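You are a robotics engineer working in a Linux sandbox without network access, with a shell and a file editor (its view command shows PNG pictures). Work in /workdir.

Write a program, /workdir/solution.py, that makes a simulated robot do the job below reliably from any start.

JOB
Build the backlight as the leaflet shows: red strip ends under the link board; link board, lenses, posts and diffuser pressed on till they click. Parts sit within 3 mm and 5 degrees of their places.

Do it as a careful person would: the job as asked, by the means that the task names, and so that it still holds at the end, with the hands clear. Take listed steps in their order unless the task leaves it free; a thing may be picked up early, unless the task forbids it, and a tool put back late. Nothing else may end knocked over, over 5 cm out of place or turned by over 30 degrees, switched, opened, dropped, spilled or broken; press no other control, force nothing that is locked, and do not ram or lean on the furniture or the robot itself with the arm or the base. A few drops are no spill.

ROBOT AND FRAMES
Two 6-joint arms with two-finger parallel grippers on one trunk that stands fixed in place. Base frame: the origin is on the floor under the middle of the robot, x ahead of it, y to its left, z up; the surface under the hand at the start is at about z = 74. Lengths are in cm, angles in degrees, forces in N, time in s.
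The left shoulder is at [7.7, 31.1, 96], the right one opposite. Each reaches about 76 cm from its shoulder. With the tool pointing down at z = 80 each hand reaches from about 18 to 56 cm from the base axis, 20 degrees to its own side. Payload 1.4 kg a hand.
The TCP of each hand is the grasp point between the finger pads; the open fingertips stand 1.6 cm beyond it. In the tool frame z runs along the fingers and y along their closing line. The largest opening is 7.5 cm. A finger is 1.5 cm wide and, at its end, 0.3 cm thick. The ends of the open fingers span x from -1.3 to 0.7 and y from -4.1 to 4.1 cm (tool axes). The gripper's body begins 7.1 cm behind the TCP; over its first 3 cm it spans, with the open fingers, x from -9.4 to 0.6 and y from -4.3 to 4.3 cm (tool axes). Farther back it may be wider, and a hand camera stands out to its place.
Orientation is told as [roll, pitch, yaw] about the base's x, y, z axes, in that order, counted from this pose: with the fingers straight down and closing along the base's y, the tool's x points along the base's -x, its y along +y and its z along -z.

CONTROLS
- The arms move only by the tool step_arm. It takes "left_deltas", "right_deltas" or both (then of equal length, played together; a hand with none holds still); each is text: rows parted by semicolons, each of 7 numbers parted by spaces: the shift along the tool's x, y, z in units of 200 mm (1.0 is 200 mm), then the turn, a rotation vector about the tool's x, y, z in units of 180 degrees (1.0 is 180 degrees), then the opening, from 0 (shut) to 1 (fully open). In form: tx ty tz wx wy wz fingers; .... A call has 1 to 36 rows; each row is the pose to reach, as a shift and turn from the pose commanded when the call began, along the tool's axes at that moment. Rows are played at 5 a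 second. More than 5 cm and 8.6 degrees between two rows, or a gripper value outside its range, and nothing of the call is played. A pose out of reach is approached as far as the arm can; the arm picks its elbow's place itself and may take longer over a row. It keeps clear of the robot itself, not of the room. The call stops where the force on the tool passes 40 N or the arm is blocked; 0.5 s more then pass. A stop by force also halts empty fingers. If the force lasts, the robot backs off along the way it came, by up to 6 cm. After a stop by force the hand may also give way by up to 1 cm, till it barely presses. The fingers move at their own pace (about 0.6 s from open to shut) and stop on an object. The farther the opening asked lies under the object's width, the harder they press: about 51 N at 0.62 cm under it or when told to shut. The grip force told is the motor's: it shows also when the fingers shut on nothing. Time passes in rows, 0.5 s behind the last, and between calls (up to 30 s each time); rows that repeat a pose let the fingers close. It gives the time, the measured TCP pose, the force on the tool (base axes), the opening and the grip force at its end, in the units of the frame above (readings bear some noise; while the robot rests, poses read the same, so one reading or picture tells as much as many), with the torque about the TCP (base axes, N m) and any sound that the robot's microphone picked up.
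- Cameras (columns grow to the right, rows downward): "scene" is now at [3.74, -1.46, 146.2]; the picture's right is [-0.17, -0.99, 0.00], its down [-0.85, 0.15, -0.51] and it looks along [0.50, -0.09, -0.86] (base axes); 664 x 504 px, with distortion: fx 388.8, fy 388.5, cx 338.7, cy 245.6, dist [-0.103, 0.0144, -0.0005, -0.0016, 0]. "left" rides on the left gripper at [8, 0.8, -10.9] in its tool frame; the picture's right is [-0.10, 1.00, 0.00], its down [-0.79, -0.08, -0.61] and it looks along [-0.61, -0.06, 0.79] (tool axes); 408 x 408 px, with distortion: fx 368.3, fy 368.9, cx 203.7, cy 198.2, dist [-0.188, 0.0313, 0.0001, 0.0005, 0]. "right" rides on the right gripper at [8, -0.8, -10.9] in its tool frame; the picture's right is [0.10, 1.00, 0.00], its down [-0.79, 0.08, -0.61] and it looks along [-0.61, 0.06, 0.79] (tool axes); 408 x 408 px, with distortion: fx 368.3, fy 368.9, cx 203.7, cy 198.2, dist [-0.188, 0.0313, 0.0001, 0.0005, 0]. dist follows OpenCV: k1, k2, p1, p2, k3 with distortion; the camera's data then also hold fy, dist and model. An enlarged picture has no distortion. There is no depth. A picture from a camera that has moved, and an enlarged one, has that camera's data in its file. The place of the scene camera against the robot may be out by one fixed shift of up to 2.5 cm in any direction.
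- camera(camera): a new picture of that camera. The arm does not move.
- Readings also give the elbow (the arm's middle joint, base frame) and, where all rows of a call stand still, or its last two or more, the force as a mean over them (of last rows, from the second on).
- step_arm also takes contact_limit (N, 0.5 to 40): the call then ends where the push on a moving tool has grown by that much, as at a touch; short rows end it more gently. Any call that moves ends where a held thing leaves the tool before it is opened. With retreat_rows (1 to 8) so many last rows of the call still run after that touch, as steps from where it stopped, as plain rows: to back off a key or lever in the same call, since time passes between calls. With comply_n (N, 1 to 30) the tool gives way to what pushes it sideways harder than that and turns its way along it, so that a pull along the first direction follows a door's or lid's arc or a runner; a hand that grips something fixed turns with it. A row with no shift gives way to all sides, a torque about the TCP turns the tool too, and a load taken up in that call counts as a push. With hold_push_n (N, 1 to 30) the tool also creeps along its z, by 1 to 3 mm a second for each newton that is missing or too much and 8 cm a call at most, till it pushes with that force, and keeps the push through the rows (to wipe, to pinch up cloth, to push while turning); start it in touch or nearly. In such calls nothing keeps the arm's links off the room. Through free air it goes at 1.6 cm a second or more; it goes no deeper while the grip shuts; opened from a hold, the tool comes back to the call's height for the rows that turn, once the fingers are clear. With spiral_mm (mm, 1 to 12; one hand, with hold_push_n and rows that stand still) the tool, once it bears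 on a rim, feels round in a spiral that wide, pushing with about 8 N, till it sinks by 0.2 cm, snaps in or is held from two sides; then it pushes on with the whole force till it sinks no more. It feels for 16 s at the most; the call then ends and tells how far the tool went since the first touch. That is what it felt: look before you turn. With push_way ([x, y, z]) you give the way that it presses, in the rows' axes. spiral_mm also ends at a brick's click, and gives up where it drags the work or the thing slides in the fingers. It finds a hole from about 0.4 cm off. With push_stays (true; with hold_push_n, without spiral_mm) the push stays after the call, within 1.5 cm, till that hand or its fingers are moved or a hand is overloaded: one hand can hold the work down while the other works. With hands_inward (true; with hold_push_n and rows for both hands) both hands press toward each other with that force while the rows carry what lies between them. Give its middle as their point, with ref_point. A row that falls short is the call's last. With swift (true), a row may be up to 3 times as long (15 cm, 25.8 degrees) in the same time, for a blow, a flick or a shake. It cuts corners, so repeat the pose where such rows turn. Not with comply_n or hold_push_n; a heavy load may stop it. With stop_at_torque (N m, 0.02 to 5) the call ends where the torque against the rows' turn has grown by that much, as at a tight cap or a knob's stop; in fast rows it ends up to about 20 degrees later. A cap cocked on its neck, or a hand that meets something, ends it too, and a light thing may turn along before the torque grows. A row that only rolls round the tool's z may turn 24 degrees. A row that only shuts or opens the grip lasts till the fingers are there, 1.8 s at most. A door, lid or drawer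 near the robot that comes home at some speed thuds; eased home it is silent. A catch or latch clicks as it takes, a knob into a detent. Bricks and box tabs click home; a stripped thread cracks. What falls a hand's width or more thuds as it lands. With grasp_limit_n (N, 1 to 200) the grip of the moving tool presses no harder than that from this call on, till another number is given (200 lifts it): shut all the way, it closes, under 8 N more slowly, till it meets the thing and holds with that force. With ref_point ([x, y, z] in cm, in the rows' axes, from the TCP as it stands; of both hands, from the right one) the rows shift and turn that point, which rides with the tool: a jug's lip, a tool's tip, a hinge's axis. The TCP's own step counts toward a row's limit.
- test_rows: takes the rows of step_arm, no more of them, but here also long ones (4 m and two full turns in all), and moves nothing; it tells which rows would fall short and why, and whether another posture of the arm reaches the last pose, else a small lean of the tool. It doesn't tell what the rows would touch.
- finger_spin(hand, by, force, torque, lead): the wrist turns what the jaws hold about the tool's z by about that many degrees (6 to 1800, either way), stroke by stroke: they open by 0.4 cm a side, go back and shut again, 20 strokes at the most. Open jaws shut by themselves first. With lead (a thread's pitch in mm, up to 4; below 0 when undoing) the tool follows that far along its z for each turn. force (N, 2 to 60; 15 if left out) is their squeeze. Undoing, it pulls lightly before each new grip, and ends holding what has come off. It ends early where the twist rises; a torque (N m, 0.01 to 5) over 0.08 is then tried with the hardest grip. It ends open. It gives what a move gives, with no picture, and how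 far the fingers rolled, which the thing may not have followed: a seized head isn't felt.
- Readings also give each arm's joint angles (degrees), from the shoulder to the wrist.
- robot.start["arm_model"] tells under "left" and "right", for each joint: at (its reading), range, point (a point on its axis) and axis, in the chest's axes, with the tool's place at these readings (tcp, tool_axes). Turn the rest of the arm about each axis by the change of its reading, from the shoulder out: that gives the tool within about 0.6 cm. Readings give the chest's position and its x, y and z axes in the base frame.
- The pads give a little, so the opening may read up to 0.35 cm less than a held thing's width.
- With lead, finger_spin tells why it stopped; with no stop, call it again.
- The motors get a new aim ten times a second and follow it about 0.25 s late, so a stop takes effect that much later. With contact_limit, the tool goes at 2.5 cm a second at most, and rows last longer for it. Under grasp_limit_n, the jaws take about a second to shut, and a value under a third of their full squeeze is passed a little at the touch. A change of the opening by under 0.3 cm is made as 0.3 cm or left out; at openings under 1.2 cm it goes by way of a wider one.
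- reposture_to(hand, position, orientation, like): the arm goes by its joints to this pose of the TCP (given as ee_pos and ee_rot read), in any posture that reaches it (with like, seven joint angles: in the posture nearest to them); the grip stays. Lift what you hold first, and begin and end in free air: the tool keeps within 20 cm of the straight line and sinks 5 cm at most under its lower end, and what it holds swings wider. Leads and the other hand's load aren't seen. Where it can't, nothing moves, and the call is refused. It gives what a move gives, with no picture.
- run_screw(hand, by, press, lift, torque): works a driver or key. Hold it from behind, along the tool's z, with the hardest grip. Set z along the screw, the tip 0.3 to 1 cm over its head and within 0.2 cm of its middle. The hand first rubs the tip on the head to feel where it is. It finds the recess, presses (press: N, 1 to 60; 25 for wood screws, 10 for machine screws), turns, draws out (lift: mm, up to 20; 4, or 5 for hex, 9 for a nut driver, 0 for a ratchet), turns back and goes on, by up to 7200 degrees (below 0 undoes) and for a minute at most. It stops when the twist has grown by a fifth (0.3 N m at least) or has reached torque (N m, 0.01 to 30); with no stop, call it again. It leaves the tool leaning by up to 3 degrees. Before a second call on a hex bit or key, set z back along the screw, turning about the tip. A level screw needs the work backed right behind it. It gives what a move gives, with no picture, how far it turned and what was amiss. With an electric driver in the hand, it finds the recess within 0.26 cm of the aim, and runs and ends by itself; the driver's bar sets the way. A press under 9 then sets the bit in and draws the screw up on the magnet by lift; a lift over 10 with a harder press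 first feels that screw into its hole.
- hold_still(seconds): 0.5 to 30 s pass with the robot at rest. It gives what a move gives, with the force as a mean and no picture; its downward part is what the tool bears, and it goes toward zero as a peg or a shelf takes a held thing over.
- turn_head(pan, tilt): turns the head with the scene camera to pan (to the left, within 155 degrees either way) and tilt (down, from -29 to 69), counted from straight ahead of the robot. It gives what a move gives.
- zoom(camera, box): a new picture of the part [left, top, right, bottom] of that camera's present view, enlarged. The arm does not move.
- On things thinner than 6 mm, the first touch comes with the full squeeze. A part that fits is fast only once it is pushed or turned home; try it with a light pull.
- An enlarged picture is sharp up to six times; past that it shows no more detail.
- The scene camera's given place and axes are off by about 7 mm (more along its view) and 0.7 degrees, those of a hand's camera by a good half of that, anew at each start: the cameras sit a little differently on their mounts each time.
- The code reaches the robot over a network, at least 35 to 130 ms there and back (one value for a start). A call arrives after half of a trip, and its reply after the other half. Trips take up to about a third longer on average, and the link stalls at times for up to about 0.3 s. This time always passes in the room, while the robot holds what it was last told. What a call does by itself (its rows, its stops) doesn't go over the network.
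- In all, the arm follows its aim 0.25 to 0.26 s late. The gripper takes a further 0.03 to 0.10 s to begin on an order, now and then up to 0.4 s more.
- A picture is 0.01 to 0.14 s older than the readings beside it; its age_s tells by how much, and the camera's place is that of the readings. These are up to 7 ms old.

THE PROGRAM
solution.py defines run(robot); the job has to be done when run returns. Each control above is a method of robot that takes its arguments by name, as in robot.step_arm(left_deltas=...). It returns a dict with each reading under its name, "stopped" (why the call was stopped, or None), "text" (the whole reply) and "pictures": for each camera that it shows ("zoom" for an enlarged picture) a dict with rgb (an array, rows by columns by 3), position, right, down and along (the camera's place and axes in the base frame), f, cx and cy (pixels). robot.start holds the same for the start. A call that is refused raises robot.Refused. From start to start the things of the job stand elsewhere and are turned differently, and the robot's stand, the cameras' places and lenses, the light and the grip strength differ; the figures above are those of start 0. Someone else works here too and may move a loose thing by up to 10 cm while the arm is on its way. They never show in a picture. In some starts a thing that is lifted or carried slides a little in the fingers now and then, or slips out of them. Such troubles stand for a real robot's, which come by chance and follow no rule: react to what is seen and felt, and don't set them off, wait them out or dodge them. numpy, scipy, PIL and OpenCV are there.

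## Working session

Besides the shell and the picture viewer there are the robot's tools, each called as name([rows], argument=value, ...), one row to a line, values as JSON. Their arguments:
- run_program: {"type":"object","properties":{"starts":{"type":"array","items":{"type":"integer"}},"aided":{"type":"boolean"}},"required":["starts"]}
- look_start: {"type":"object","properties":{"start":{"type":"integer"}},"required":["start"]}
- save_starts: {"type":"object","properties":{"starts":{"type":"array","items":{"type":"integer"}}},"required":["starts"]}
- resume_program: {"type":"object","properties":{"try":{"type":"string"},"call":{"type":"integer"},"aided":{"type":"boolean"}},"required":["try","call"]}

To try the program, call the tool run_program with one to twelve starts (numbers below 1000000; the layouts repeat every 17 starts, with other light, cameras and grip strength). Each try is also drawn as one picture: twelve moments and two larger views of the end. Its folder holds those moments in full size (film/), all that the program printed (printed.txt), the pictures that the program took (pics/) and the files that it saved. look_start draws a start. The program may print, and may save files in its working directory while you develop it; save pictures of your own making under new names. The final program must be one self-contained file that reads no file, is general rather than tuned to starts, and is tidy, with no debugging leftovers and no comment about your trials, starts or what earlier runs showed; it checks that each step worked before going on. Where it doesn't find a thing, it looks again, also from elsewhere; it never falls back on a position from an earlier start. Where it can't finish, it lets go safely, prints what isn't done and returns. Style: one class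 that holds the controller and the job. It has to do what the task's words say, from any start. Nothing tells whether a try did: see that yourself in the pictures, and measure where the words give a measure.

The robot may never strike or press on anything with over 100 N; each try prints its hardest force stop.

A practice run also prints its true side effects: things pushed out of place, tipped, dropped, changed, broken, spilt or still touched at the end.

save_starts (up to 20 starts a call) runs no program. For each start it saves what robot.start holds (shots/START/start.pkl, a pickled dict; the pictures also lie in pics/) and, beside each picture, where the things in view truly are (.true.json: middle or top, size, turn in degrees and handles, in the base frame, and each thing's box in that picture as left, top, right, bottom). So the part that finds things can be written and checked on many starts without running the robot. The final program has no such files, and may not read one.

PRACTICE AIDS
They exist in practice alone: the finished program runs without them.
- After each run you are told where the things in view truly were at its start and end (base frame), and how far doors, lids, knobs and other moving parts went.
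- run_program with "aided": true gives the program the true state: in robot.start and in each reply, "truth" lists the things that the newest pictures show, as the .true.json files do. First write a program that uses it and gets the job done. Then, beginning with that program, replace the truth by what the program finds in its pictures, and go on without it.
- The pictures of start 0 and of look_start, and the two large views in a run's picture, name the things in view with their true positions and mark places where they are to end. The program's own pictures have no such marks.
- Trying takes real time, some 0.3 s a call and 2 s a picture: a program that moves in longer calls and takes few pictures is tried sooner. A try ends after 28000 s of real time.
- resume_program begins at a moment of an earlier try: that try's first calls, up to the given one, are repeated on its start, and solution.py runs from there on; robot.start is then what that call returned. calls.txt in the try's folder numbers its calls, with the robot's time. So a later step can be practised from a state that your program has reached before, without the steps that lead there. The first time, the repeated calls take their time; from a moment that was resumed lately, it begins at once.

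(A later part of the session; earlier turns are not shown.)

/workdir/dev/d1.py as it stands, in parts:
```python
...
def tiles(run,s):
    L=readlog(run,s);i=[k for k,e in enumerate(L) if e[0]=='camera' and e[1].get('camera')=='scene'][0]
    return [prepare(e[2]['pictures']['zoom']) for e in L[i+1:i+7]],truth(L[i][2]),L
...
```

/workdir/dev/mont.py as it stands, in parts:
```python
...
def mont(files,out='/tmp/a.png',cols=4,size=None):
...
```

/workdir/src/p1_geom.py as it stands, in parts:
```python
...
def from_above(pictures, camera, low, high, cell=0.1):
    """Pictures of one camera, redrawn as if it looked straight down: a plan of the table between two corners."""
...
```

```bash
cd /workdir; cat src/p3_base.py
```

```text
# ---------------------------------------------------------------- the robot

FULL_OPENING = 7.5
STIFFNESS = np.array([1.3, 1.25, 1.5, 0.2, 0.2, 0.2])      # N m per degree
STICTION = np.array([0.18, 0.7, 0.55, 0.33, 0.28, 0.4])    # degrees that a joint trails its aim
# A joint truly stands off its reading by an offset, by flex under weight, by backlash, and by a drifting rest.
JOINT_ERROR_MEAN = np.array([[0] * 6, [0, 0.05, 0.05, 0.38, 0.2, 0], [0.13, 0.04, 0, 0.02, 0.05, 0.06], [0] * 6])
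JOINT_ERROR_SPREAD = np.array([[0.7, 0.7, 0.9, 1.7, 1.4, 2.0], [0.01, 0.03, 0.08, 0.2, 0.5, 0.3],
                               [0.06, 0.03, 0.03, 0.04, 0.05, 0.06], [0.08, 0.06, 0.06, 0.12, 0.12, 0.15]])
PARKED = {"left": pose((24, 44, 100), spin(30 * Z) @ DOWN), "right": pose((22, -48, 100), spin(-40 * Z) @ DOWN)}
SIGHT = np.array([-0.45, 0.0, 0.89])    # tool axes: where a hand camera sees well, just ahead of the fingers


class Backlight:
    """Controller and job. One Kalman filter holds the errors of arms and cameras and the poses of all parts."""

    def __init__(self, robot):
        self.robot = robot
        self.reply = robot.start
        self.covariance = np.zeros((0, 0))
        self.nodes = []
        self.head = self.pan = None
        self.ground = np.full(MAP_SIZE, TABLE, np.float32)
        self.arms = {hand: self.new_arm(hand) for hand in SIDE}

    def note(self, text):
        print(f"{self.reply['time_s']:6.0f} s  {text}")

    # ------------------------------------------------------------ what is known

    def new_node(self, kind, covariance, **fields):
        old, size = len(self.covariance), len(covariance)
        self.covariance = np.pad(self.covariance, (0, size))
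        self.covariance[old:, old:] = covariance
        node = Record(kind=kind, slots=np.arange(old, old + size), **fields)
        self.nodes.append(node)
        return node

    def new_thing(self, kind, local, spread, parent=None):
        return self.new_node(kind, np.diag(np.square(spread)), local=local, parent=parent)

    def new_arm(self, hand):
        tool = self.read_tool(hand)
        joints = solve_joints(hand, tool)
        base = self.new_thing("base", pose(shoulder(hand)), [0.9, 0.4, 0.5, 0.2, 0.6, 0.1])
        arm = self.new_node("arm", np.diag(JOINT_ERROR_SPREAD.ravel() ** 2), hand=hand, parent=base, joints=joints,
                            aim=joints, aim_known=True, errors=JOINT_ERROR_MEAN.copy(), slack=np.zeros(6),
                            trail=np.array([STICTION, STICTION]), opening=FULL_OPENING, held=None)
        arm.lens = prepare(self.reply["pictures"][hand])
        arm.mount = inverse(tool) @ arm.lens.told
        arm.camera = self.new_thing("camera", arm.mount, [0.3] * 3 + [0.35] * 3, arm)
        return arm

    def forget(self, node):
        keep = np.setdiff1d(np.arange(len(self.covariance)), node.slots)
        self.covariance = self.covariance[np.ix_(keep, keep)]
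        self.nodes = [other for other in self.nodes if other is not node]
        for other in self.nodes:
            other.slots = np.searchsorted(keep, other.slots)

    def loosen(self, node, spread):
        self.covariance[node.slots, node.slots] += np.square(spread)

    def reattach(self, thing, parent, where, spread):
        """Gives a thing a new parent and a pose (in the base frame) that owes nothing to earlier pictures."""
        thing.parent, thing.local = parent, inverse(self.where(parent)) @ where
        self.covariance[thing.slots, :] = self.covariance[:, thing.slots] = 0
        self.loosen(thing, spread)

    def tie(self, thing, witness):
        """A thing on the table whose place was told by a camera or a hand shares that one's error."""
        point = thing.local[:3, 3]
        sight = point - self.where(witness)[:3, 3] if witness.kind == "camera" else Z
        rows = self.sensitivity(witness, point)
        rows[:3] -= np.outer(sight / sight[2], rows[2])
        rows[3:5] = 0
        shared = rows @ self.covariance
        self.covariance[thing.slots, :] += shared
        self.covariance[:, thing.slots] += shared.T
        self.covariance[np.ix_(thing.slots, thing.slots)] += shared @ rows.T

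    def error_terms(self, arm, joints):
        return np.array([np.ones(6), weight_torques(arm.hand, joints), arm.slack, np.ones(6)])

    def joint_errors(self, arm, joints):
        return (arm.errors * self.error_terms(arm, joints)).sum(axis=0)

    def footing(self, arm):
        """Takes the arm's nominal poses to true ones."""
        return arm.parent.local @ pose(-shoulder(arm.hand))

    def true_joints(self, arm, tools):
        return solve_joints(arm.hand, inverse(self.footing(arm)) @ tools)

    def motor_joints(self, arm, tool):
        """The joint readings at which the tool truly has this pose."""
        joints = self.true_joints(arm, tool)
        return joints - self.joint_errors(arm, joints)

    def where(self, node):
        if node is None:
            return np.eye(4)
        if node.kind == "arm":
            return self.footing(node) @ forward(node.hand, node.joints + self.joint_errors(node, node.joints))
        return self.where(node.parent) @ node.local

    def sensitivity(self, node, point):
        """How a node moves, as a twist about a point, with each unknown of the filter."""
        rows = np.zeros((6, len(self.covariance)))
        while node is not None:
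            if node.kind == "arm":
                points, axes, _ = linkage(node.hand, node.joints + self.joint_errors(node, node.joints))
                columns = twist_columns(axes, carry(self.footing(node), points), point)
                rows[:, node.slots] = np.hstack([columns * term for term in self.error_terms(node, node.joints)])
            else:
                axes = self.where(node.parent)[:3, :3]
                rows[:3, node.slots[:3]] = axes
                rows[:, node.slots[3:]] = twist_columns(axes.T, self.where(node)[:3, 3], point)
            node = node.parent
        return rows

    def absorb(self, fit):
        self.loosen(fit.node, fit.doubt)
        gain = self.covariance @ fit.sensitivity.T @ np.linalg.inv(np.eye(6) + fit.information @ fit.spread)
        change = gain @ fit.pull
        self.covariance -= gain @ fit.information @ fit.sensitivity @ self.covariance
        self.covariance = (self.covariance + self.covariance.T) / 2
        for node in self.nodes:
            if node.kind == "arm":
                node.errors += change[node.slots].reshape(4, 6)
            else:
                node.local = nudged(node.local, change[node.slots])

    # ------------------------------------------------------------ looking

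    def things(self, *kinds):
        return [node for node in self.nodes if node.kind in (kinds or SHAPES)]

    def fingers(self, arm):
        half = self.reply[arm.hand + "_width"] / 2
        return [(FINGERS[side], self.where(arm) @ pose(side * half * Y)) for side in (1, -1)]

    def screens(self, picture, where, reach, but):
        """The shapes that may stand between the camera and a thing."""
        eye = self.where(picture.camera)[:3, 3]
        arm = picture.camera.parent
        found = self.fingers(arm) + [(PALM, self.where(arm))] if arm else [(PLATE, np.eye(4))]
        for thing in self.things():
            place = self.where(thing)
            apart = norm(np.cross(place[:3, 3] - eye, unit(where[:3, 3] - eye)))
            if thing is not but and apart < reach + norm(SHAPES[thing.kind].corners).max():
                found.append((SHAPES[thing.kind], place))
        return found

    def compare(self, picture, node, doubt=0, body=None, where=None):
        """Matches a node with a picture; doubt is a spread added to its own for this search."""
        finger = body is not None
        body, where = (body, where) if finger else (SHAPES[node.kind], self.where(node))
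        camera = self.where(picture.camera) @ picture.turned
        if not inside(picture, project(picture, carry(inverse(camera) @ where, body.edges[::5, :3]))).any():
            return None
        rows = self.sensitivity(node, where[:3, 3]) - self.sensitivity(picture.camera, where[:3, 3])
        doubt = np.zeros(len(node.slots)) + doubt
        own = rows[:, node.slots] * doubt
        spread = rows @ self.covariance @ rows.T + own @ own.T + np.diag([0.015] * 3 + [0.06] * 3) ** 2
        screens = [] if finger else self.screens(picture, where, norm(body.corners).max(), node)
        fit = match(picture, camera, body, where, spread, screens)
        if fit:
            fit.node, fit.doubt, fit.sensitivity, fit.spread = node, doubt, rows, spread
        return fit

    def observe(self, picture, node, doubt=0, least=0.62, **finger):
        """Takes in what a picture shows of a node. Tells whether it is there, or None where it is out of sight."""
        fit = self.compare(picture, node, doubt, **finger)
        if not fit or fit.count < 24:
            return None
        if fit.share < least or fit.surprise > 30:
            return False
        self.absorb(fit)
        return True

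    def snap(self, arm):
        picture = prepare(self.robot.camera(camera=arm.hand)["pictures"][arm.hand])
        picture.camera, picture.turned = arm.camera, np.eye(4)
        return picture

    # ------------------------------------------------------------ moving

    def read_tool(self, hand):
        turn = Rotation.from_euler("xyz", self.reply[hand + "_ee_rot"], degrees=True).as_matrix()
        return pose(self.reply[hand + "_ee_pos"], turn @ DOWN)

    def track(self, arm, joints):
        """Takes new joint readings: backlash is taken up, and the drifting errors lose their memory."""
        change = joints - arm.joints
        arm.joints, arm.slack = joints, np.clip(arm.slack - change / 0.2, -1, 1)
        kept = np.exp(-np.minimum(abs(change), 0.5) / 3 - norm(change) / 40)
        slots = arm.slots[-6:]
        arm.errors[-1] *= kept
        self.covariance[slots, :] *= kept[:, None]
        self.covariance[:, slots] *= kept
        self.covariance[slots, slots] += (1 - kept ** 2) * JOINT_ERROR_SPREAD[-1] ** 2

    def play(self, arm, path, **options):
        """Plays joint aims, one to a row. Tells whether all were played."""
        for first in range(0, len(path), 36):
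            rows, back = path[first:first + 36], inverse(forward(arm.hand, arm.aim))
            steps = [back @ forward(arm.hand, joints) for joints in rows]
            text = ";".join(" ".join(f"{number:.6f}" for number in
                                     (*step[:3, 3] / 20, *spin_of(step) / 180, arm.opening / FULL_OPENING))
                            for step in steps)
            self.reply = self.robot.step_arm(**{arm.hand + "_deltas": text}, **options)
            joints = solve_joints(arm.hand, self.read_tool(arm.hand))
            if len(rows) > 1:
                self.track(arm, joints - rows[-1] + rows[-2])
            self.track(arm, joints)
            arm.aim = rows[-1]
            if self.reply["stopped"]:
                self.note(f"{arm.hand} arm stopped: {self.reply['stopped']}")
                arm.aim, arm.aim_known = joints, False
                return False
        return True

    def rows_along(self, arm, corners, pace=1.0):
        """Rows along a line of joint aims, easing in and out."""
        corners = np.array([arm.aim, *corners])
        tools = [forward(arm.hand, joints) for joints in corners]
        lengths = [max(norm(b[:3, 3] - a[:3, 3]) / 4.2, norm(spin_of(inverse(a) @ b)) / 7.4, abs(step).max() / 9, 1e-6)
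                   for a, b, step in zip(tools, tools[1:], np.diff(corners, axis=0))]
        along = np.r_[0, np.cumsum(lengths)] / pace
        count = int(np.ceil(along[-1] + min(2, 3 * along[-1])))
        speeds = np.minimum(1, 0.35 * np.minimum(np.arange(count) + 1, count - np.arange(count)))
        while speeds.sum() < along[-1] and count > 1:
            speeds = np.insert(speeds, len(speeds) // 2, 1)
        marks = np.cumsum(speeds) / speeds.sum() * along[-1]
        return list(np.array([np.interp(marks, along, column) for column in corners.T]).T)

    def reach(self, arm, goal, via=(), pace=1.0, free=True):
        """Brings the joint readings to a goal, aiming past it by what each joint trails."""
        before, last_leg = arm.joints, goal - (via[-1] if len(via) else arm.joints)
        way = (last_leg > 0).astype(int)
        ahead = np.sign(last_leg) * arm.trail[way, range(6)]
        aim = np.where(abs(last_leg) > 0.04, goal + ahead, goal if len(via) else arm.aim)
        rows = self.rows_along(arm, [*via, aim], pace)
        played = self.play(arm, rows + rows[-1:])
        if played and free and not len(via):
            slid = np.flatnonzero((arm.joints - before) * np.sign(last_leg) > 0.08)
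            trailed = np.clip((arm.aim - arm.joints) * np.sign(last_leg), -0.5, 2.5 * STICTION)
            arm.trail[way[slid], slid] += 0.6 * (trailed[slid] - arm.trail[way[slid], slid])
        return played

    def glide(self, arm, tool, pace=0.6, free=True):
        """A straight move of the tool to a true pose."""
        start = self.where(arm)
        count = int(norm(tool[:3, 3] - start[:3, 3]) / 3)
        twist = np.r_[tool[:3, 3] - start[:3, 3], spin_of(tool @ inverse(start))]
        via = [self.motor_joints(arm, nudged(start, twist * k / (count + 1))) for k in range(1, count + 1)]
        return self.reach(arm, self.motor_joints(arm, tool), via, pace, free)

    def travel(self, arm, tool, lowest):
        """Up, across and down to a true pose, with the TCP no lower than given on the way across."""
        start, goal = self.true_joints(arm, np.array([self.where(arm), tool]))
        count = int(abs(goal - start).max() / 6) + 1
        tools = self.footing(arm) @ [forward(arm.hand, joints) for joints in np.linspace(start, goal, count + 1)]
        tools[:, 2, 3] = np.maximum(np.linspace(tools[0, 2, 3], tools[-1, 2, 3], count + 1), lowest)
        via = [self.motor_joints(arm, step) for step in tools]
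        via = via[int(tools[0, 2, 3] > lowest + 1e-3):len(via) - int(tool[2, 3] > lowest - 0.3)]
        return self.reach(arm, self.motor_joints(arm, tool), via)

    def regain_aim(self, arm):
        """After a stop the robot's own aim is unknown; a move by joints, in free air, sets it anew."""
        if not arm.aim_known:
            tool = shifted(forward(arm.hand, arm.joints), 0.5 * Z)
            turn = Rotation.from_matrix(tool[:3, :3] @ DOWN).as_euler("xyz", degrees=True)
            self.reply = self.robot.reposture_to(hand=arm.hand, position=tool[:3, 3].tolist(), orientation=turn.tolist(),
                                                 like=list(self.reply[arm.hand + "_joint angles"]))
            arm.aim, arm.aim_known = solve_joints(arm.hand, tool), True
            self.track(arm, solve_joints(arm.hand, self.read_tool(arm.hand)))

    def grip(self, arm, opening, rows=3):
        arm.opening = float(np.clip(opening, 0, FULL_OPENING))
        self.play(arm, [arm.aim] * rows)
        return self.reply[arm.hand + "_width"]
```

```bash
cd /workdir; cat src/p4_find.py; cat src/p5_handle.py
```

```text
    # ------------------------------------------------------------ finding things

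    def lens_of(self, picture):
        return self.where(picture.camera) @ picture.turned

    def spot(self, picture, pixel, height):
        """The point at a height that a pixel shows."""
        camera = self.lens_of(picture)
        ray = camera[:3, :3] @ sight_line(picture, np.array(pixel, float))
        return camera[:3, 3] + ray * (height - camera[2, 3]) / min(ray[2], -0.05)

    def covered(self, picture, things, swell=0):
        mask, view = np.zeros(picture.size[::-1], np.uint8), inverse(self.lens_of(picture))
        for thing in things:
            paint(mask, picture, SHAPES[thing.kind], view @ self.where(thing), swell)
        return mask > 0

    def missing(self, kind):
        return COUNT[kind] - len(self.things(kind))

    def lying(self, kind, middle, axes, heights):
        """A guess at a part that rests, turned like this, with its middle over a point: kind, pose and spread."""
        corners = SHAPES[kind].corners
        centre = (corners.min(axis=0) + corners.max(axis=0)) / 2
        where = pose(middle - axes @ centre, axes)
        points = carry(where, np.vstack([np.linspace(centre, corner, 9) for corner in corners[::2]]))
        under = height_at(heights, points)
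        level = np.ptp(height_at(heights, points + 0.35 * unit(points - middle))) < 0.1
        where[2, 3] += np.mean([under.min(), under.max()]) - points[:, 2].min()
        reach = np.maximum(abs((corners - centre) @ axes.T).max(axis=0), 0.9)
        tilt = np.degrees(min(np.ptp(under) + 0.3, 1.0) / reach[1::-1] / 2) if not level else (0.5, 0.5)
        return kind, where, np.array([0.3, 0.3, 0.03 if level else 0.4, *np.minimum(tilt, 12), np.degrees(0.4 / reach.max())])

    def try_guesses(self, picture, guesses, enough=0.88):
        """Matches guesses with a picture. Gives the share of outline found and the guess, for the best."""
        best = 0, None
        for kind, where, spread in guesses:
            thing = self.new_thing(kind, where, spread)
            self.tie(thing, picture.camera)
            fit = self.compare(picture, thing)
            self.forget(thing)
            merit = fit.share - 0.004 * fit.surprise if fit and fit.count >= 24 else 0
            if merit > best[0]:
                best = merit, (kind, where, spread)
            if merit > enough:
                break
        return best

    def adopt(self, picture, guess):
        thing = self.new_thing(*guess)
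        self.tie(thing, picture.camera)
        self.observe(picture, thing, least=0)
        return thing

    def large_guesses(self, plan, kind, pixel, yaw):
        height = PATTERNS[kind][0]
        if kind in ("strip", "board"):
            heights = self.heights(*self.things("strip", "board", "lens", "post"))
            middle = self.spot(plan, pixel, TABLE + height)
            middle = self.spot(plan, pixel, height_at(heights, middle) + height)
            turn, length = (yaw, X) if kind == "strip" else (yaw - 90, Y)
            for roll in (0, 45, -45) if kind == "strip" else (0, 90, -90, 180):
                _, where, spread = self.lying(kind, middle, spin(turn * Z) @ spin(roll * length), heights)
                where = shifted(where, self.spot(plan, pixel, where[2, 3] + height) * (1, 1, 0) - middle * (1, 1, 0))
                yield kind, where, spread
        else:
            middle = self.spot(plan, pixel, TABLE + height) - height * Z
            for turn in (0, 180) if kind == "pan" else (0,):
                yield kind, pose(middle, spin((yaw + turn) * Z)), np.array([0.6, 0.6, 0.02, 0.08, 0.08, 2])

    def find_large(self, plan, picture, kinds):
        masks = colours(plan.rgb)
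        for kind in kinds:
            if self.missing(kind):
                free = ~self.covered(plan, self.things(kind, "diffuser"), 2)
                peaks = pattern_peaks({name: mask & free for name, mask in masks.items()}, plan.cell, PATTERNS[kind][1], 4, 5)
                for score, pixel, yaw in peaks:
                    if score > 0.2 and self.missing(kind):
                        merit, guess = self.try_guesses(picture, self.large_guesses(plan, kind, pixel, yaw), 0.88 + (kind == "pan"))
                        self.log(kind, score, merit, guess and guess[1][:3, 3])
                        if merit > 0.62:
                            self.adopt(picture, guess)

    def small_guesses(self, picture, pixel, way, stretch):
        """Ways in which a lens or a post may lie at a pale blot, the likeliest first."""
        heights = self.heights(*self.things("lens", "post"))
        middle = self.spot(picture, pixel, TABLE + 0.8)
        middle = self.spot(picture, pixel, height_at(heights, middle) + 0.8)
        yaw = heading(self.spot(picture, pixel + way, middle[2]) - middle)
        lenses = [("lens", 0, 0)] + [("lens", turn, 30) for turn in range(0, 360, 60)] + [("lens", yaw + 90, 90), ("lens", yaw - 90, 90)]
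        posts = [("post", yaw, 90), ("post", yaw + 180, 90), ("post", 0, 0)]
        for kind, turn, tilt in lenses[:1] + posts + lenses[1:] if stretch < 1.35 else posts + lenses:
            if self.missing(kind):
                _, where, spread = self.lying(kind, middle, spin(turn * Z) @ spin(tilt * Y), heights)
                if tilt % 90 == 0 or spread[2] > 0.1:
                    yield kind, where, np.maximum(spread, (0, 0, 0, 2, 2, 0) if tilt else 0)

    def find_small(self, picture, scale, allowed):
        """Looks for lenses and posts among the pale blots of a picture; scale is in pixels to the cm."""
        rgb = balanced(picture)
        red = cv2.GaussianBlur(rgb[..., 0], (0, 0), 0.8)
        ground = cv2.morphologyEx(red, cv2.MORPH_OPEN, np.ones((int(2.6 * scale) | 1,) * 2, np.uint8))
        pale = (red - ground > 30) & (red > 115) & colours(rgb)["plain"] & allowed
        pale &= ~self.covered(picture, self.things("strip", "board", "lens", "post"), 0.15 * scale)
        pale = cv2.morphologyEx(pale.astype(np.uint8), cv2.MORPH_OPEN, disc(0.4 * scale))
        for _ in range(30):
            _, density, _, peak = cv2.minMaxLoc(cv2.GaussianBlur(pale.astype(np.float32), (0, 0), 0.5 * scale))
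            if density < 0.35 or not self.missing("lens") + self.missing("post"):
                break
            near = cv2.circle(np.zeros_like(pale), peak, int(2 * scale), 1, -1) & pale
            labels = cv2.connectedComponents(near)[1]
            blot = np.argwhere(labels == labels[peak[::-1]] if labels[peak[::-1]] else near)[:, ::-1]
            sizes, ways = np.linalg.eigh(np.cov(blot.T))
            guesses = self.small_guesses(picture, blot.mean(axis=0), ways[:, 1], np.sqrt(sizes[1] / max(sizes[0], 1e-3)))
            merit, guess = self.try_guesses(picture, guesses)
            self.log("blot", density, len(blot) / scale ** 2, np.sqrt(sizes[1] / sizes[0]), merit, guess and (guess[0], guess[1][:3, 3]))
            if merit > 0.66:
                pale[self.covered(picture, [self.adopt(picture, guess)], 0.15 * scale)] = 0
            cv2.circle(pale, peak, int(0.9 * scale), 0, -1)

    def chart(self, plan):
        """Maps what is no part of the job: bare table, and tall things beyond the parts."""
        known = colours(plan.rgb)["blue"] | self.covered(plan, self.things(), 5)
        other = cv2.morphologyEx((plan.seen & ~known).astype(np.uint8), cv2.MORPH_OPEN, disc(3 / plan.cell))
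        levels = np.where(plan.seen & (other == 0), TABLE, TABLE - 0.1).astype(np.float32)
        levels[(other > 0) & ((plan.spots[..., 0] > 52) | (plan.spots[..., 1] > 46))] = TABLE + 20
        cells = np.dstack([*(MAP_CORNER[:, None, None] + CELL * np.indices(MAP_SIZE)), np.full(MAP_SIZE, TABLE)])
        pixels = project(plan, carry(inverse(self.lens_of(plan)), cells))
        self.ground = cv2.remap(levels, pixels.astype(np.float32), None, cv2.INTER_NEAREST, borderValue=TABLE - 0.1)
        return levels < TABLE + 1

    def take_stock(self, plan):
        """Brings the list of things in line with a plan of the table."""
        for thing in self.things():
            if thing.parent is None and self.observe(plan, thing) is False:
                self.forget(thing)
        self.find_large(plan, plan, PATTERNS)
        self.find_small(plan, 1 / plan.cell, self.chart(plan) & (plan.spots[..., 0] > 18))

    def log(self, *words):
        pass

    # ------------------------------------------------------------ planning

    def heights(self, *but):
        heights = self.ground.copy()
        for thing in self.things():
            if all(thing is not other for other in but) and not self.is_held(thing):
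                stamp(heights, SHAPES[thing.kind], self.where(thing))
        return heights

    def is_held(self, thing):
        return thing.parent is not None and thing.parent.kind == "arm"

    def effort(self, arm, tools):
        return strain(arm.hand, self.true_joints(arm, tools), tools)

    def releases(self, arm, hold, places, opening, heights):
        """The cost of letting go of a part at each of some places; hold is the tool's pose in the part's frame."""
        tools = places @ hold
        costs = self.effort(arm, tools)
        able = np.flatnonzero(np.isfinite(costs))
        room = clearance(heights, tools[able], hand_points(opening))
        costs[able] += np.where(room < -0.06, np.inf, 0)
        return costs

    def picks(self, arm, thing, heights, **options):
        """The grasps that an arm can reach, best first."""
        where = self.where(thing)
        found = grasps(thing.kind, where, heights, **options)
        if not found:
            return []
        for grasp, effort in zip(found, self.effort(arm, np.array([grasp.tool for grasp in found]))):
            grasp.arm, grasp.thing, grasp.cost, grasp.hold = arm, thing, grasp.cost + effort, inverse(where) @ grasp.tool
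        return sorted((grasp for grasp in found if np.isfinite(grasp.cost)), key=lambda grasp: grasp.cost)

    def plan_direct(self, arm, thing, seat):
        """The best grasp with which an arm can take a part straight to its seat."""
        heights = self.heights(thing)
        places = self.where(self.pan) @ seat.local @ SYMMETRY[thing.kind]
        best = None
        for grasp in self.picks(arm, thing, heights):
            if best and grasp.cost > best.total:
                break
            costs = self.releases(arm, grasp.hold, places, grasp.width + 0.6, heights)
            grasp.total, grasp.turn = grasp.cost + 1.5 * costs.min(), SYMMETRY[thing.kind][costs.argmin()]
            if grasp.total < (best.total if best else np.inf):
                best = grasp
        return best

    # ------------------------------------------------------------ handling

    def make_room(self, arm):
        for other in self.arms.values():
            if other is not arm and norm(self.where(other)[:3, 3] - PARKED[other.hand][:3, 3]) > 5:
                self.travel(other, PARKED[other.hand], TABLE + 10)

    def close_up(self, arm, point, half=70):
        """An enlarged picture round a point."""
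        lens = arm.lens
        middle = np.clip(project(lens, carry(inverse(self.where(arm.camera)), point)), half, lens.size - 1 - half)
        box_ = [int(edge) for edge in (*(middle - half), *(middle + half))]
        picture = prepare(self.robot.zoom(camera=arm.hand, box=box_)["pictures"]["zoom"])
        picture.camera, picture.turned = arm.camera, np.eye(4)
        return picture

    def take_in(self, picture):
        """Observes all things in a picture, the large ones first. Gives those that should be there and are not."""
        order = sorted(self.things(), key=lambda thing: -norm(SHAPES[thing.kind].corners).max())
        return [thing for thing in order if self.observe(picture, thing) is False]

    def levers(self, arm, point):
        points, axes, _ = linkage(arm.hand, arm.joints + self.joint_errors(arm, arm.joints))
        return twist_columns(axes, carry(self.footing(arm), points), point)

    def trim(self, arm, point, shift, turn):
        """A small level shift of a point and a turn about the vertical, by the wrist alone."""
        rows = self.levers(arm, point)[[0, 1, 5], 3:] * [[1], [1], [0.1]]
        change = np.linalg.solve(rows.T @ rows + 1e-4 * np.eye(3), rows.T @ (shift[0], shift[1], 0.1 * turn))
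        return self.reach(arm, arm.joints + np.r_[0, 0, 0, change])

    def push(self, arm, point, force, rows=4):
        """Loads the soft joints so that a point that bears on something presses on it with a force."""
        torques = self.levers(arm, point)[:3].T @ force * 180 / np.pi / 100
        aim = arm.joints + torques / STIFFNESS + np.clip(torques / STIFFNESS, -STICTION, STICTION)
        path = self.rows_along(arm, [aim], 0.5)
        return self.play(arm, path + path[-1:] * rows)
```

```bash
cd /workdir; cat dev/devlib.py; cat dev/e6.py; cat dev/off.py; cat dev/d3.py; cat dev/d1.py
```

```text
import pickle,time,traceback,zlib
np.set_printoptions(precision=2,suppress=True,linewidth=200)
NAMES={'backlight pan':'pan','light strip':'strip','frosted lens':'lens','support post':'post','link board':'board','framed diffuser':'diffuser'}
class Tap:
    def __init__(s,robot):
        s._r=robot;s.start=robot.start;s.Refused=robot.Refused;s.n=0;s.f=open('log.pk','wb');s.truth=[];s.dump(('start',{},robot.start))
    def dump(s,e):
        name,k,r=e;r=dict(r);r['pictures']={c:{**p,'rgb':cv2.imencode('.png',np.ascontiguousarray(p['rgb']))[1]} for c,p in r.get('pictures',{}).items()}
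        pickle.dump((name,k,r),s.f);s.f.flush()
    def __getattr__(s,name):
        def call(**k):
            r=getattr(s._r,name)(**k);s.n+=1;s.dump((name,k,r))
            if r.get('pictures'):
                T=r.get('truth',[]);s.truth=T['things'] if isinstance(T,dict) else T
            return r
        return call
LOG=open('dev.txt','w',buffering=1) if not os.environ.get('OFFLINE') else None
def say(*a): print(*a,file=LOG)
def true_pose(t):
    k=NAMES[t['name']];return pose(t['centre'],spin((t['yaw']+(180 if k=='post' and t['tilt']>45 else 0))*Z)@spin((90 if t['tilt']>60 else 0)*Y))@pose((0,0,-t['size'][2]/2))
def zoom_at(d,arm,point,half):
    pic=d.snap(arm);u=project(pic,carry(inverse(d.where(arm.camera)),point));u=np.clip(u,half,407-half)
    d.robot.zoom(camera=arm.hand,box=[int(u[0]-half),int(u[1]-half),int(u[0]+half),int(u[1]+half)])
def view_pose(d,arm,T,lean,side,turn,dist):
    R=spin(heading(T-shoulder(arm.hand))*Z)@spin(-lean*Y)@spin(side*X)@spin(turn*Z)@DOWN
    return pose(T-dist*R@SIGHT-R@arm.mount[:3,3],R)
def look(d,pic,tag=''):
    o=[]
    for n in sorted(d.things(),key=lambda n:-norm(SHAPES[n.kind].corners).max()):
        f=d.compare(pic,n)
        if f and f.count>=24:
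            ok=f.share>=.62 and f.surprise<=30
            if ok: d.absorb(f)
            if not ok or f.surprise>8 or d.is_held(n) or n.kind=='pan': o.append('%s%s %.2f/%d s%.0f %s%s'%('*'*d.is_held(n),n.kind,f.share,f.count,f.surprise,f.twist,'' if ok else ' NO'))
    say('  look',tag,d.robot.n,'; '.join(o))
def truth_init(d,r):
    for h,a in d.arms.items(): d.travel(a,PARKED[h],95)
    r.turn_head(pan=0,tilt=58);r.camera(camera='scene');T=[t for t in r.truth if t['name'] in NAMES]
    for t in T:
        if t['tilt'] in(0,90): d.new_thing(NAMES[t['name']],true_pose(t),[.04,.04,.03,.1,.1,.4])
    d.pan=d.things('pan')[0]
def calib(d,h):
    a=d.arms[h];c=d.where(d.pan)[:3,3];d.make_room(a)
    for i,(P,side,turn,dist) in enumerate([(c,0,-60,24),(c,10,60,26),(c,-12,0,22)]):
        for lean in (0,10,20,30,40):
            W=view_pose(d,a,P,lean,side,turn,dist+max(0,lean-10)*.4)
            if joint_margin(solve_joints(h,W))>6 and W[0,3]>27 and W[2,3]>81: break
        else: continue
        a.opening=[7.5,2,4.5][i];d.travel(a,W,84);pic=d.snap(a)
        say('fingers',[d.observe(pic,a,body=b,where=d.fingers(a)[j][1]) for j,b in enumerate(FINGERS.values())]);look(d,pic)
def twist_between(a,b): return np.r_[a[:3,3]-b[:3,3],spin_of(a@inverse(b))]
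def state(d,a,tag): r=d.reply;say(' ',tag,d.robot.n,'t%.0f'%r['time_s'],'F',r[a.hand+'_ft_force'],'w',r[a.hand+'_width'],r[a.hand+'_gripper_force'],'lag',a.aim-a.joints,{k:v for k,v in r.items() if 'sound' in k or 'hear' in k},r['stopped'] or '')
def pick(d,g):
    a,n=g.arm,g.thing;a.opening=g.opening;goal=lambda h=0:shifted(d.where(n)@g.hold,h*Z)
    say('PICK',n.kind,a.hand,d.where(n)[:3,3],'joints',d.true_joints(a,goal()),'hold',g.hold[:3,3],'lean %.0f'%angle(goal()[:3,2],-Z))
    d.make_room(a);d.travel(a,goal(4),82);look(d,d.snap(a),'4');say('  miss',twist_between(d.where(a),goal(4)))
    d.glide(a,goal(1.4));look(d,d.close_up(a,goal()[:3,3],90),'1.4');say('  miss',twist_between(d.where(a),goal(1.4)))
    d.glide(a,goal());say('  miss',twist_between(d.where(a),goal()));look(d,d.close_up(a,goal()[:3,3],90),'0');say('  miss',twist_between(d.where(a),goal()))
    state(d,a,'open');loc=inverse(d.where(a))@d.where(n)
    w=d.grip(a,0,4);state(d,a,'shut')
    ideal=inverse(g.hold);t=twist_between(loc@g.hold,np.eye(4))*[1,0,1,0,1,0]
    d.reattach(n,a,d.where(a)@nudged(np.eye(4),t)@ideal,[.1,.05,.1,1.5,1.5,1.])
    d.glide(a,shifted(d.where(a),4*Z));state(d,a,'up');look(d,d.close_up(a,d.where(a)[:3,3],90),'held');say('  inhand',twist_between(n.local@g.hold,np.eye(4)))
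    return d.reply[a.hand+'_width']>g.width-.4
def install(d,g,seat):
    a,n=g.arm,g.thing;place=lambda h=0:shifted(d.where(d.pan)@seat.local@g.turn,h*Z);goal=lambda h:place(h)@inverse(n.local)
    miss=lambda h=0:twist_between(d.where(n),place(h));pt=lambda:(d.where(a)@pose(1.2*Z))[:3,3]
    say('SEAT',d.true_joints(a,goal(0)))
    d.travel(a,goal(4),82);look(d,d.snap(a),'4');say('  miss',miss(4))
    d.glide(a,goal(1.6));say('  miss',miss(1.6));look(d,d.snap(a) if n.kind in('strip','diffuser') else d.close_up(a,pt(),110),'1.6');say('  miss',miss(1.6))
    hv=1.2 if n.kind=='diffuser' else .7
    d.glide(a,goal(hv));say('  miss',miss(hv))
    for k in range(3):
        look(d,d.snap(a) if n.kind in('strip','diffuser') else d.close_up(a,pt(),90),'hover');m=miss(hv);say('  miss',m)
        if n.kind in('lens','post'): m[5]=0
        if norm(m[:2])<.04 and abs(m[5])<.3: break
        d.trim(a,d.where(n)[:3,3],-m[:3],-m[5]);say('  trimmed',miss(hv))
    d.glide(a,shifted(d.where(a),(-miss()[2]-.1)*Z),.4,False);say('  down',miss());state(d,a,'down');look(d,d.close_up(a,pt(),90),'down');say('  miss',miss())
    rest=a.aim
    for f in (4,8,14,20,28):
        d.push(a,pt(),-f*Z,3);state(d,a,'push %d'%f);say('  miss',miss())
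        if 'click' in d.reply['text'] or not a.aim_known or n.kind=='strip': say(d.reply['text']);break
    d.close_up(a,pt(),90)
    d.push(a,pt(),0*Z,2);state(d,a,'eased');say('  miss',miss())
    d.loosen(n,[.05,.02,.05,1,1,1]);look(d,d.close_up(a,pt(),90),'eased');say('  miss',miss())
    d.grip(a,g.width+.6,4);d.reattach(n,d.pan,place(),[.1,.1,.15,1,1,.5]);d.glide(a,shifted(d.where(a),4*Z));d.regain_aim(a)
    look(d,d.close_up(a,place()[:3,3],90),'after');say('  FINAL',miss())
def run(robot):
    r=Tap(robot);d=Backlight(r)
    try:
        truth_init(d,r);calib(d,'left');calib(d,'right');S=seats();used=[]
        for seat in S[:5]+S[-1:]:
            G=[g for n in d.things(seat.kind) if n.parent is None for a in d.arms.values() for g in [d.plan_direct(a,n,seat)] if g]
            if not G: say('no plan',seat.kind);continue
            g=min(G,key=lambda g:g.total)
            if pick(d,g): install(d,g,seat)
            else: say('MISSED');d.forget(g.thing)
        d.travel(g.arm,PARKED[g.arm.hand],86)
    except Exception: say(traceback.format_exc());print('EXC')
import os,glob,sys
os.environ['OFFLINE']='1';os.environ['OPENBLAS_NUM_THREADS']='1'
_f='/tmp/all_%d.py'%os.getuid();_s=''.join(open(f).read() for f in sorted(glob.glob('/workdir/src/p[0-9]*.py'))+['/workdir/dev/devlib.py']);open(_f,'w').write(_s);exec(compile(_s,_f,'exec'))
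from mont import mont
def rundir(n,s): return glob.glob('/workdir/runs/%03d_start%s'%(n,s))[0]
def readlog(n,s,pics=True):
    f=open(rundir(n,s)+'/log.pk','rb');out=[]
    while True:
        try: name,k,r=pickle.load(f)
        except EOFError: return out
        if pics:
            for p in r['pictures'].values(): p['rgb']=cv2.imdecode(p['rgb'],1)
        out.append((name,k,r))
def truth(r):
    T=r.get('truth',[]);return T['things'] if isinstance(T,dict) else T
def rtool(r,h): return pose(r[h+'_ee_pos'],Rotation.from_euler('xyz',r[h+'_ee_rot'],degrees=True).as_matrix()@DOWN)
def draw(pic,fits,k=2):
    im=cv2.resize(np.clip(pic.rgb,0,255).astype(np.uint8)[...,::-1],None,fx=k,fy=k,interpolation=cv2.INTER_CUBIC)
    for f in fits:
        if f is None: continue
        for (u,v),g in zip(f.line.pixels,f.found):
            cv2.circle(im,(int((u+.5)*k*16-8),int((v+.5)*k*16-8)),12,(0,255,0) if g>.5 else (0,0,255),-1,cv2.LINE_AA,4)
    return im
from d1 import *
import v0
class R: pass
def load(s):
    if s in (0,3,5,9,10,13,15): P,T,L=tiles(9,s);return P,T,L[0][2]
    L=pickle.load(open(rundir(8,s)+'/log.pkl','rb'));return L
def check(d,T):
    T=[t for t in T if t['name'] in NAMES];pan=[t for t in T if 'pan' in t['name']][0]
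    M=true_pose(pan)@inverse(d.where(d.things('pan')[0])) if d.things('pan') else np.eye(4);used=set();o=[]
    for n in d.things(*NAMES.values()):
        W=M@d.where(n);c=SHAPES[n.kind].corners;mid=carry(W,(c.min(0)+c.max(0))/2)
        k=int(np.argmin([norm(mid-t['centre'])+9*(NAMES[t['name']]!=n.kind) for t in T]));t=T[k];e=mid-t['centre'];tilt=angle(W[:3,2],Z);used.add(k)
        ax=angle(W[:3,2],true_pose(t)[:3,2]) if t['tilt'] in(0,90) and n.kind!='board' else abs(tilt-t['tilt'])
        if norm(e)>.35 or ax>4: o.append('%s %s err %s tilt %.0f/%d ax %.0f'%(n.kind,t['centre'],e,tilt,t['tilt'],ax))
    o+=['MISSING %s %s'%(t['name'],t['centre']) for k,t in enumerate(T) if k not in used]
    print('   ',{k:d.missing(k) for k in COUNT if d.missing(k)},'\n     '.join(o))
if __name__=='__main__':
  for s in map(int,sys.argv[2:]):
    P,T,st=load(s);r=R();r.start=st;d=Backlight(r)
    if sys.argv[1]=='v': d.log=lambda *a:print('     ',*[round(float(x),2) if isinstance(x,(float,np.floating)) else x for x in a])
    t0=time.time();d.head=d.new_thing('camera',P[0].told,[1.2]*3+[.5]*3)
    p=from_above(P,P[0].told,(14,-78),(84,66));p.camera=d.head;d.take_stock(p);print(s,'%.1fs'%(time.time()-t0));check(d,T)
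from off import *
def tiles(run,s):
    L=readlog(run,s);i=[k for k,e in enumerate(L) if e[0]=='camera' and e[1].get('camera')=='scene'][0]
    return [prepare(e[2]['pictures']['zoom']) for e in L[i+1:i+7]],truth(L[i][2]),L
if __name__=='__main__':
    ims=[]
    for s in (0,3,5,9,10,13,15):
        P,T,L=tiles(9,s);t0=time.time();p=from_above(P,P[0].told,(14,-78),(84,66));print(s,time.time()-t0,P[0].told[:3,3],[q.rgb.mean().round() for q in P])
        ims.append(np.ascontiguousarray(np.rot90(p.rgb.astype(np.uint8)[...,::-1])))
    mont(ims,cols=2,size=860)
```

```bash
cd /workdir; ls runs shots 2>/dev/null | head -80; cat dev/e7.py dev/pv.py dev/mont.py dev/v0.py dev/c2.py dev/cond.sh dev/devhead.py; cat dev/e4.py | head -40
```

```text
runs:
002_start0
003_start0
004_start0
005_start0
006_start0
007_start1
007_start12
007_start16
007_start2
007_start7
007_start8
008_start1
008_start12
008_start16
008_start7
008_start8
009_start0
009_start10
009_start13
009_start15
009_start3
009_start5
009_start9
010_start0
010_start13
010_start15
011_start5

shots:
0
1
10
11
12
13
14
15
16
2
3
4
5
6
7
8
9
def run(robot):
    r=Tap(robot);d=Backlight(r)
    try:
        for h,y in (('left',15),('right',-12)):
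            a=d.arms[h];back=inverse(forward(h,a.aim))
            for z in (75.7,81):
              for yaw,lean in ((90,0),(-90,0),(0,0),(90,20),(-90,20),(90,-20),(-90,-20),(0,-20),(45,0),(-45,0)):
                R=spin(yaw*Z)@spin(-lean*Y)@DOWN;xs=np.arange(30,15,-.5);T=np.array([pose((x,y,z),R) for x in xs]);m=joint_margin(solve_joints(h,T))
                if m[0]<0: continue
                text=';'.join(' '.join('%.5f'%v for v in (*(back@t)[:3,3]/20,*spin_of(back@t)/180,.4)) for t in T)
                o=r.test_rows(**{h+'_deltas':text})
                say(h,z,yaw,lean,'ik ok to',xs[m>0].min(),o['text'][:330].replace('\n',' '))
        d.travel(d.arms['left'],PARKED['left'],95)
        a=d.arms['right'];d.travel(a,pose((30,-10,92),spin(70*Z)@DOWN),92)
        a=d.arms['left'];d.travel(a,pose((32,22,100),spin(-60*Z)@spin(-65*Y)@DOWN),98);d.snap(a)
        r.turn_head(pan=0,tilt=68);r.camera(camera='scene')
    except Exception: say(traceback.format_exc());print('EXC')
from off import *
def pics(run,s,ns):
    L=readlog(run,s,False);return [cv2.imdecode(list(L[n][2]['pictures'].values())[-1]['rgb'],1)[...,::-1] for n in ns]
if __name__=='__main__':
    ims=[]
    for a in sys.argv[3:]:
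        r,s,n=a.split(':');ims+=pics(int(r),s,[int(x) for x in n.split(',')])
    mont([np.ascontiguousarray(i) for i in ims],cols=int(sys.argv[1]),size=int(sys.argv[2]))
import sys,glob,numpy as np,cv2
def mont(files,out='/tmp/a.png',cols=4,size=None):
    ims=[cv2.imread(f) if isinstance(f,str) else f for f in files]
    if size: ims=[cv2.resize(i,None,fx=size/max(i.shape[:2]),fy=size/max(i.shape[:2]),interpolation=cv2.INTER_AREA if size<max(i.shape[:2]) else cv2.INTER_CUBIC) for i in ims]
    H=max(i.shape[0] for i in ims);W=max(i.shape[1] for i in ims)
    rows=(len(ims)+cols-1)//cols
    M=np.zeros((rows*H,cols*W,3),np.uint8)
    for k,i in enumerate(ims):
        y,x=k//cols*H,k%cols*W
        M[y:y+i.shape[0],x:x+i.shape[1]]=i
        if isinstance(files[k],str): cv2.putText(M,files[k].split('/')[-1][:-4],(x+3,y+14),0,.45,(0,255,255),1)
    cv2.imwrite(out,M)
if __name__=='__main__':
    a=(sys.argv[1]+':*').split(':');run=glob.glob('/workdir/runs/%03d_start%s'%(int(a[0]),a[1]))[0]
    cols=int(sys.argv[2]);size=int(sys.argv[3])
    fs=[]
    for n in sys.argv[4:]:
        if '-' in n:
            a,b=n.split('-')
            for k in range(int(a),int(b)+1): fs+=sorted(glob.glob(run+'/pics/%03d_*.png'%k))
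        else: fs+=sorted(glob.glob(run+'/pics/%03d_*.png'%int(n)))
    mont(fs,cols=cols,size=size or None)
import numpy as np,cv2,pickle,glob
from scipy.spatial.transform import Rotation as Ro
from scipy.optimize import least_squares
np.set_printoptions(precision=3,suppress=True,linewidth=170)
DOWN=np.diag([-1.,1,-1])
def load(n,s='*'): return pickle.load(open(glob.glob('/workdir/runs/%03d_start%s/log.pkl'%(n,s))[0],'rb'))
def pics(log):
    last=None;out=[]
    for name,k,r in log:
        if 'left_ee_pos' in r: last=r
        for c,p in r['pictures'].items(): out.append((k.get('camera'),p,last))
    return out
def camRt(p):
    R=np.array([p['right'],p['down'],p['along']]).T
    u,_,v=np.linalg.svd(R);return u@v,np.array(p['position'],float)
def proj(p,X,R=None,t=None):
    if R is None: R,t=camRt(p)
    Y=(np.asarray(X,float)-t)@R
    x,y=Y[...,0]/Y[...,2],Y[...,1]/Y[...,2]
    if 'dist' in p:
        k1,k2,p1,p2,k3=p['dist'];r2=x*x+y*y;g=1+k1*r2+k2*r2*r2
        x,y=x*g+2*p1*x*y+p2*(r2+2*x*x),y*g+p1*(r2+2*y*y)+2*p2*x*y
    return np.stack([p['f']*x+p['cx'],p.get('fy',p['f'])*y+p['cy']],-1)
def ray(p,uv,R=None):
    if R is None: R,t=camRt(p)
    K=np.array([[p['f'],0,p['cx']],[0,p.get('fy',p['f']),p['cy']],[0,0,1]])
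    n=cv2.undistortPointsIter(np.asarray(uv,float).reshape(-1,1,2),K,np.array(p.get('dist',np.zeros(5)),float),None,None,(3,30,1e-9)).reshape(-1,2)
    return np.c_[n,np.ones(len(n))]@R.T
def plane(p,uv,z,R=None,t=None):
    if R is None: R,t=camRt(p)
    d=ray(p,uv,R);return t+d*((z-t[2])/d[:,2])[:,None]
def pinblobs(rgb):
    f=rgb.astype(np.float32);out=[]
    yel=(f[...,0]-f[...,2])/(f.sum(2)/3+20)
    n,lab,st,ce=cv2.connectedComponentsWithStats((cv2.GaussianBlur(yel,(0,0),.7)>0.35).astype(np.uint8))
    for i in range(1,n):
        if 12<st[i,4]<600 and max(st[i,2:4])<2*min(st[i,2:4]): out.append((*ce[i],0))
    g=f.mean(2);bg=cv2.medianBlur(rgb,31).astype(np.float32).mean(2)
    n,lab,st,ce=cv2.connectedComponentsWithStats((g<0.6*bg).astype(np.uint8))
    for i in range(1,n):
        if 12<st[i,4]<400 and max(st[i,2:4])<2*min(st[i,2:4]) and st[i,4]>.6*st[i,2]*st[i,3] and yel[lab==i].mean()<.15: out.append((*ce[i],1))
    return np.array(out).reshape(-1,3)
from off import *
import json
class R: pass
for s in range(17):
    T={}
    for f in glob.glob('/workdir/shots/%d/pics/*.true.json'%s):
        for t in json.load(open(f))['things']:
            if t['name'] in NAMES: T[(t['name'],tuple(t['centre']))]=t
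    r=R();r.start=pickle.load(open('/workdir/shots/%d/start.pkl'%s,'rb'));d=Backlight(r)
    for t in T.values():
        P=true_pose(t);P[2,3]+=max(0,74-carry(P,SHAPES[NAMES[t['name']]].corners)[:,2].min());d.new_thing(NAMES[t['name']],P,[.1]*6)
    d.pan=d.things('pan')[0];S=seats();o=[];t0=time.time()
    for n in d.things('strip','board','lens','post','diffuser'):
        seat=[x for x in S if x.kind==n.kind][len(o)%(1 if n.kind in('board','diffuser') else 2)]
        x=''
        for h,a in d.arms.items():
            p=d.picks(a,n,d.heights(n));g=d.plan_direct(a,n,seat) if p else None
            x+=' %s%s%s'%(h[0].upper(),'%.0f'%p[0].cost if p else '-','/%.0f'%g.total if g else '')
        o.append(n.kind[0]+x)
    print(s,'%.1fs'%(time.time()-t0),' | '.join(sorted(o)))
#!/bin/bash
# condensed dev log
grep -v -E '^(left_|right_|right joints|left joints|chest|head pan|time_s)' "$1" | sed -E 's/ +/ /g; s/\{\}//' | cut -c1-${2:-200}
import os
os.environ.setdefault('OPENBLAS_NUM_THREADS','1')
def run(robot):
    d=Dev(robot)
    park={'left':([24,44,100],ori(30)),'right':([22,-48,100],ori(-40))}
    for h in park: d.go(h,*park[h])
    d.call('turn_head',pan=0,tilt=58)
    r=d.call('camera',camera='scene');P=r['pictures']['scene']
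    T=[t for t in r['truth']['things']] if isinstance(r['truth'],dict) else r['truth']
    for b in [[90,110,311,278],[270,110,491,278],[70,240,291,408],[250,240,471,408],[400,130,664,330]]:
        d.call('zoom',camera='scene',box=b)
    pan=[t for t in T if t['name']=='backlight pan'][0];c=np.array(pan['centre']);c[2]=75
    v=c-P['position'];u=P['f']*(v@P['right'])/(v@P['along'])+P['cx'];w=P['f']*(v@P['down'])/(v@P['along'])+P['cy'];d.call('zoom',camera='scene',box=[int(u-105),int(w-80),int(u+105),int(w+80)])
    for h,L in [('right',[(0,0,-80,26),(0,0,0,28),(-15,15,0,26),(20,-15,0,28),(0,0,45,22),(0,0,90,26),(25,0,0,28)]),('left',[(25,0,0,32),(35,15,0,32),(30,0,50,30),(30,0,-50,30),(20,-15,0,38),(45,0,0,40)])]:
        for a in L:
            p,R,ok=aim(h,c,*a)
            if ok:
                d.go(h,p,R,hold=1);d.call('camera',camera=h)
        if h=='right':
            for op in [.5,.25,1]:
                d.open[h]=op;d.goq(h,d.c(h),hold=2);d.call('camera',camera=h)
            d.go(h,*park[h])
    h='left'
    for name in ['light strip','link board','support post','frosted lens']:
        for t in [t for t in T if t['name']==name][:2 if name=='light strip' else 1]:
            for lean in [-15,0,15,30][(0 if t['centre'][0]<30 else 1):]:
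                p,R,ok=aim(h,t['centre'],lean,0,0,21)
                if ok:
                    d.go(h,p+[0,0,2],R,hold=1);d.call('camera',camera=h);break
    d.save()
```

View /workdir/start0/pics/000_scene.png

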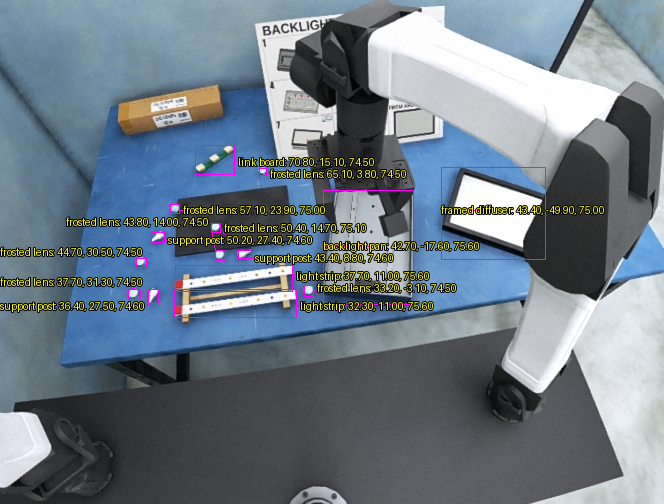

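```bash
cd /workdir/dev; cat > d4.py <<'EOF'
from d1 import *
ims=[]
for s in map(int,sys.argv[1:]):
    P,T,L=tiles(9,s);p=from_above(P,P[0].told,(14,-78),(84,66))
    ims.append(np.ascontiguousarray(np.rot90(p.rgb.astype(np.uint8)[...,::-1])[:,100:1250]))
mont(ims,cols=1,size=1150)
EOF
python3 d4.py 5 15
```

```text
(no output)
```

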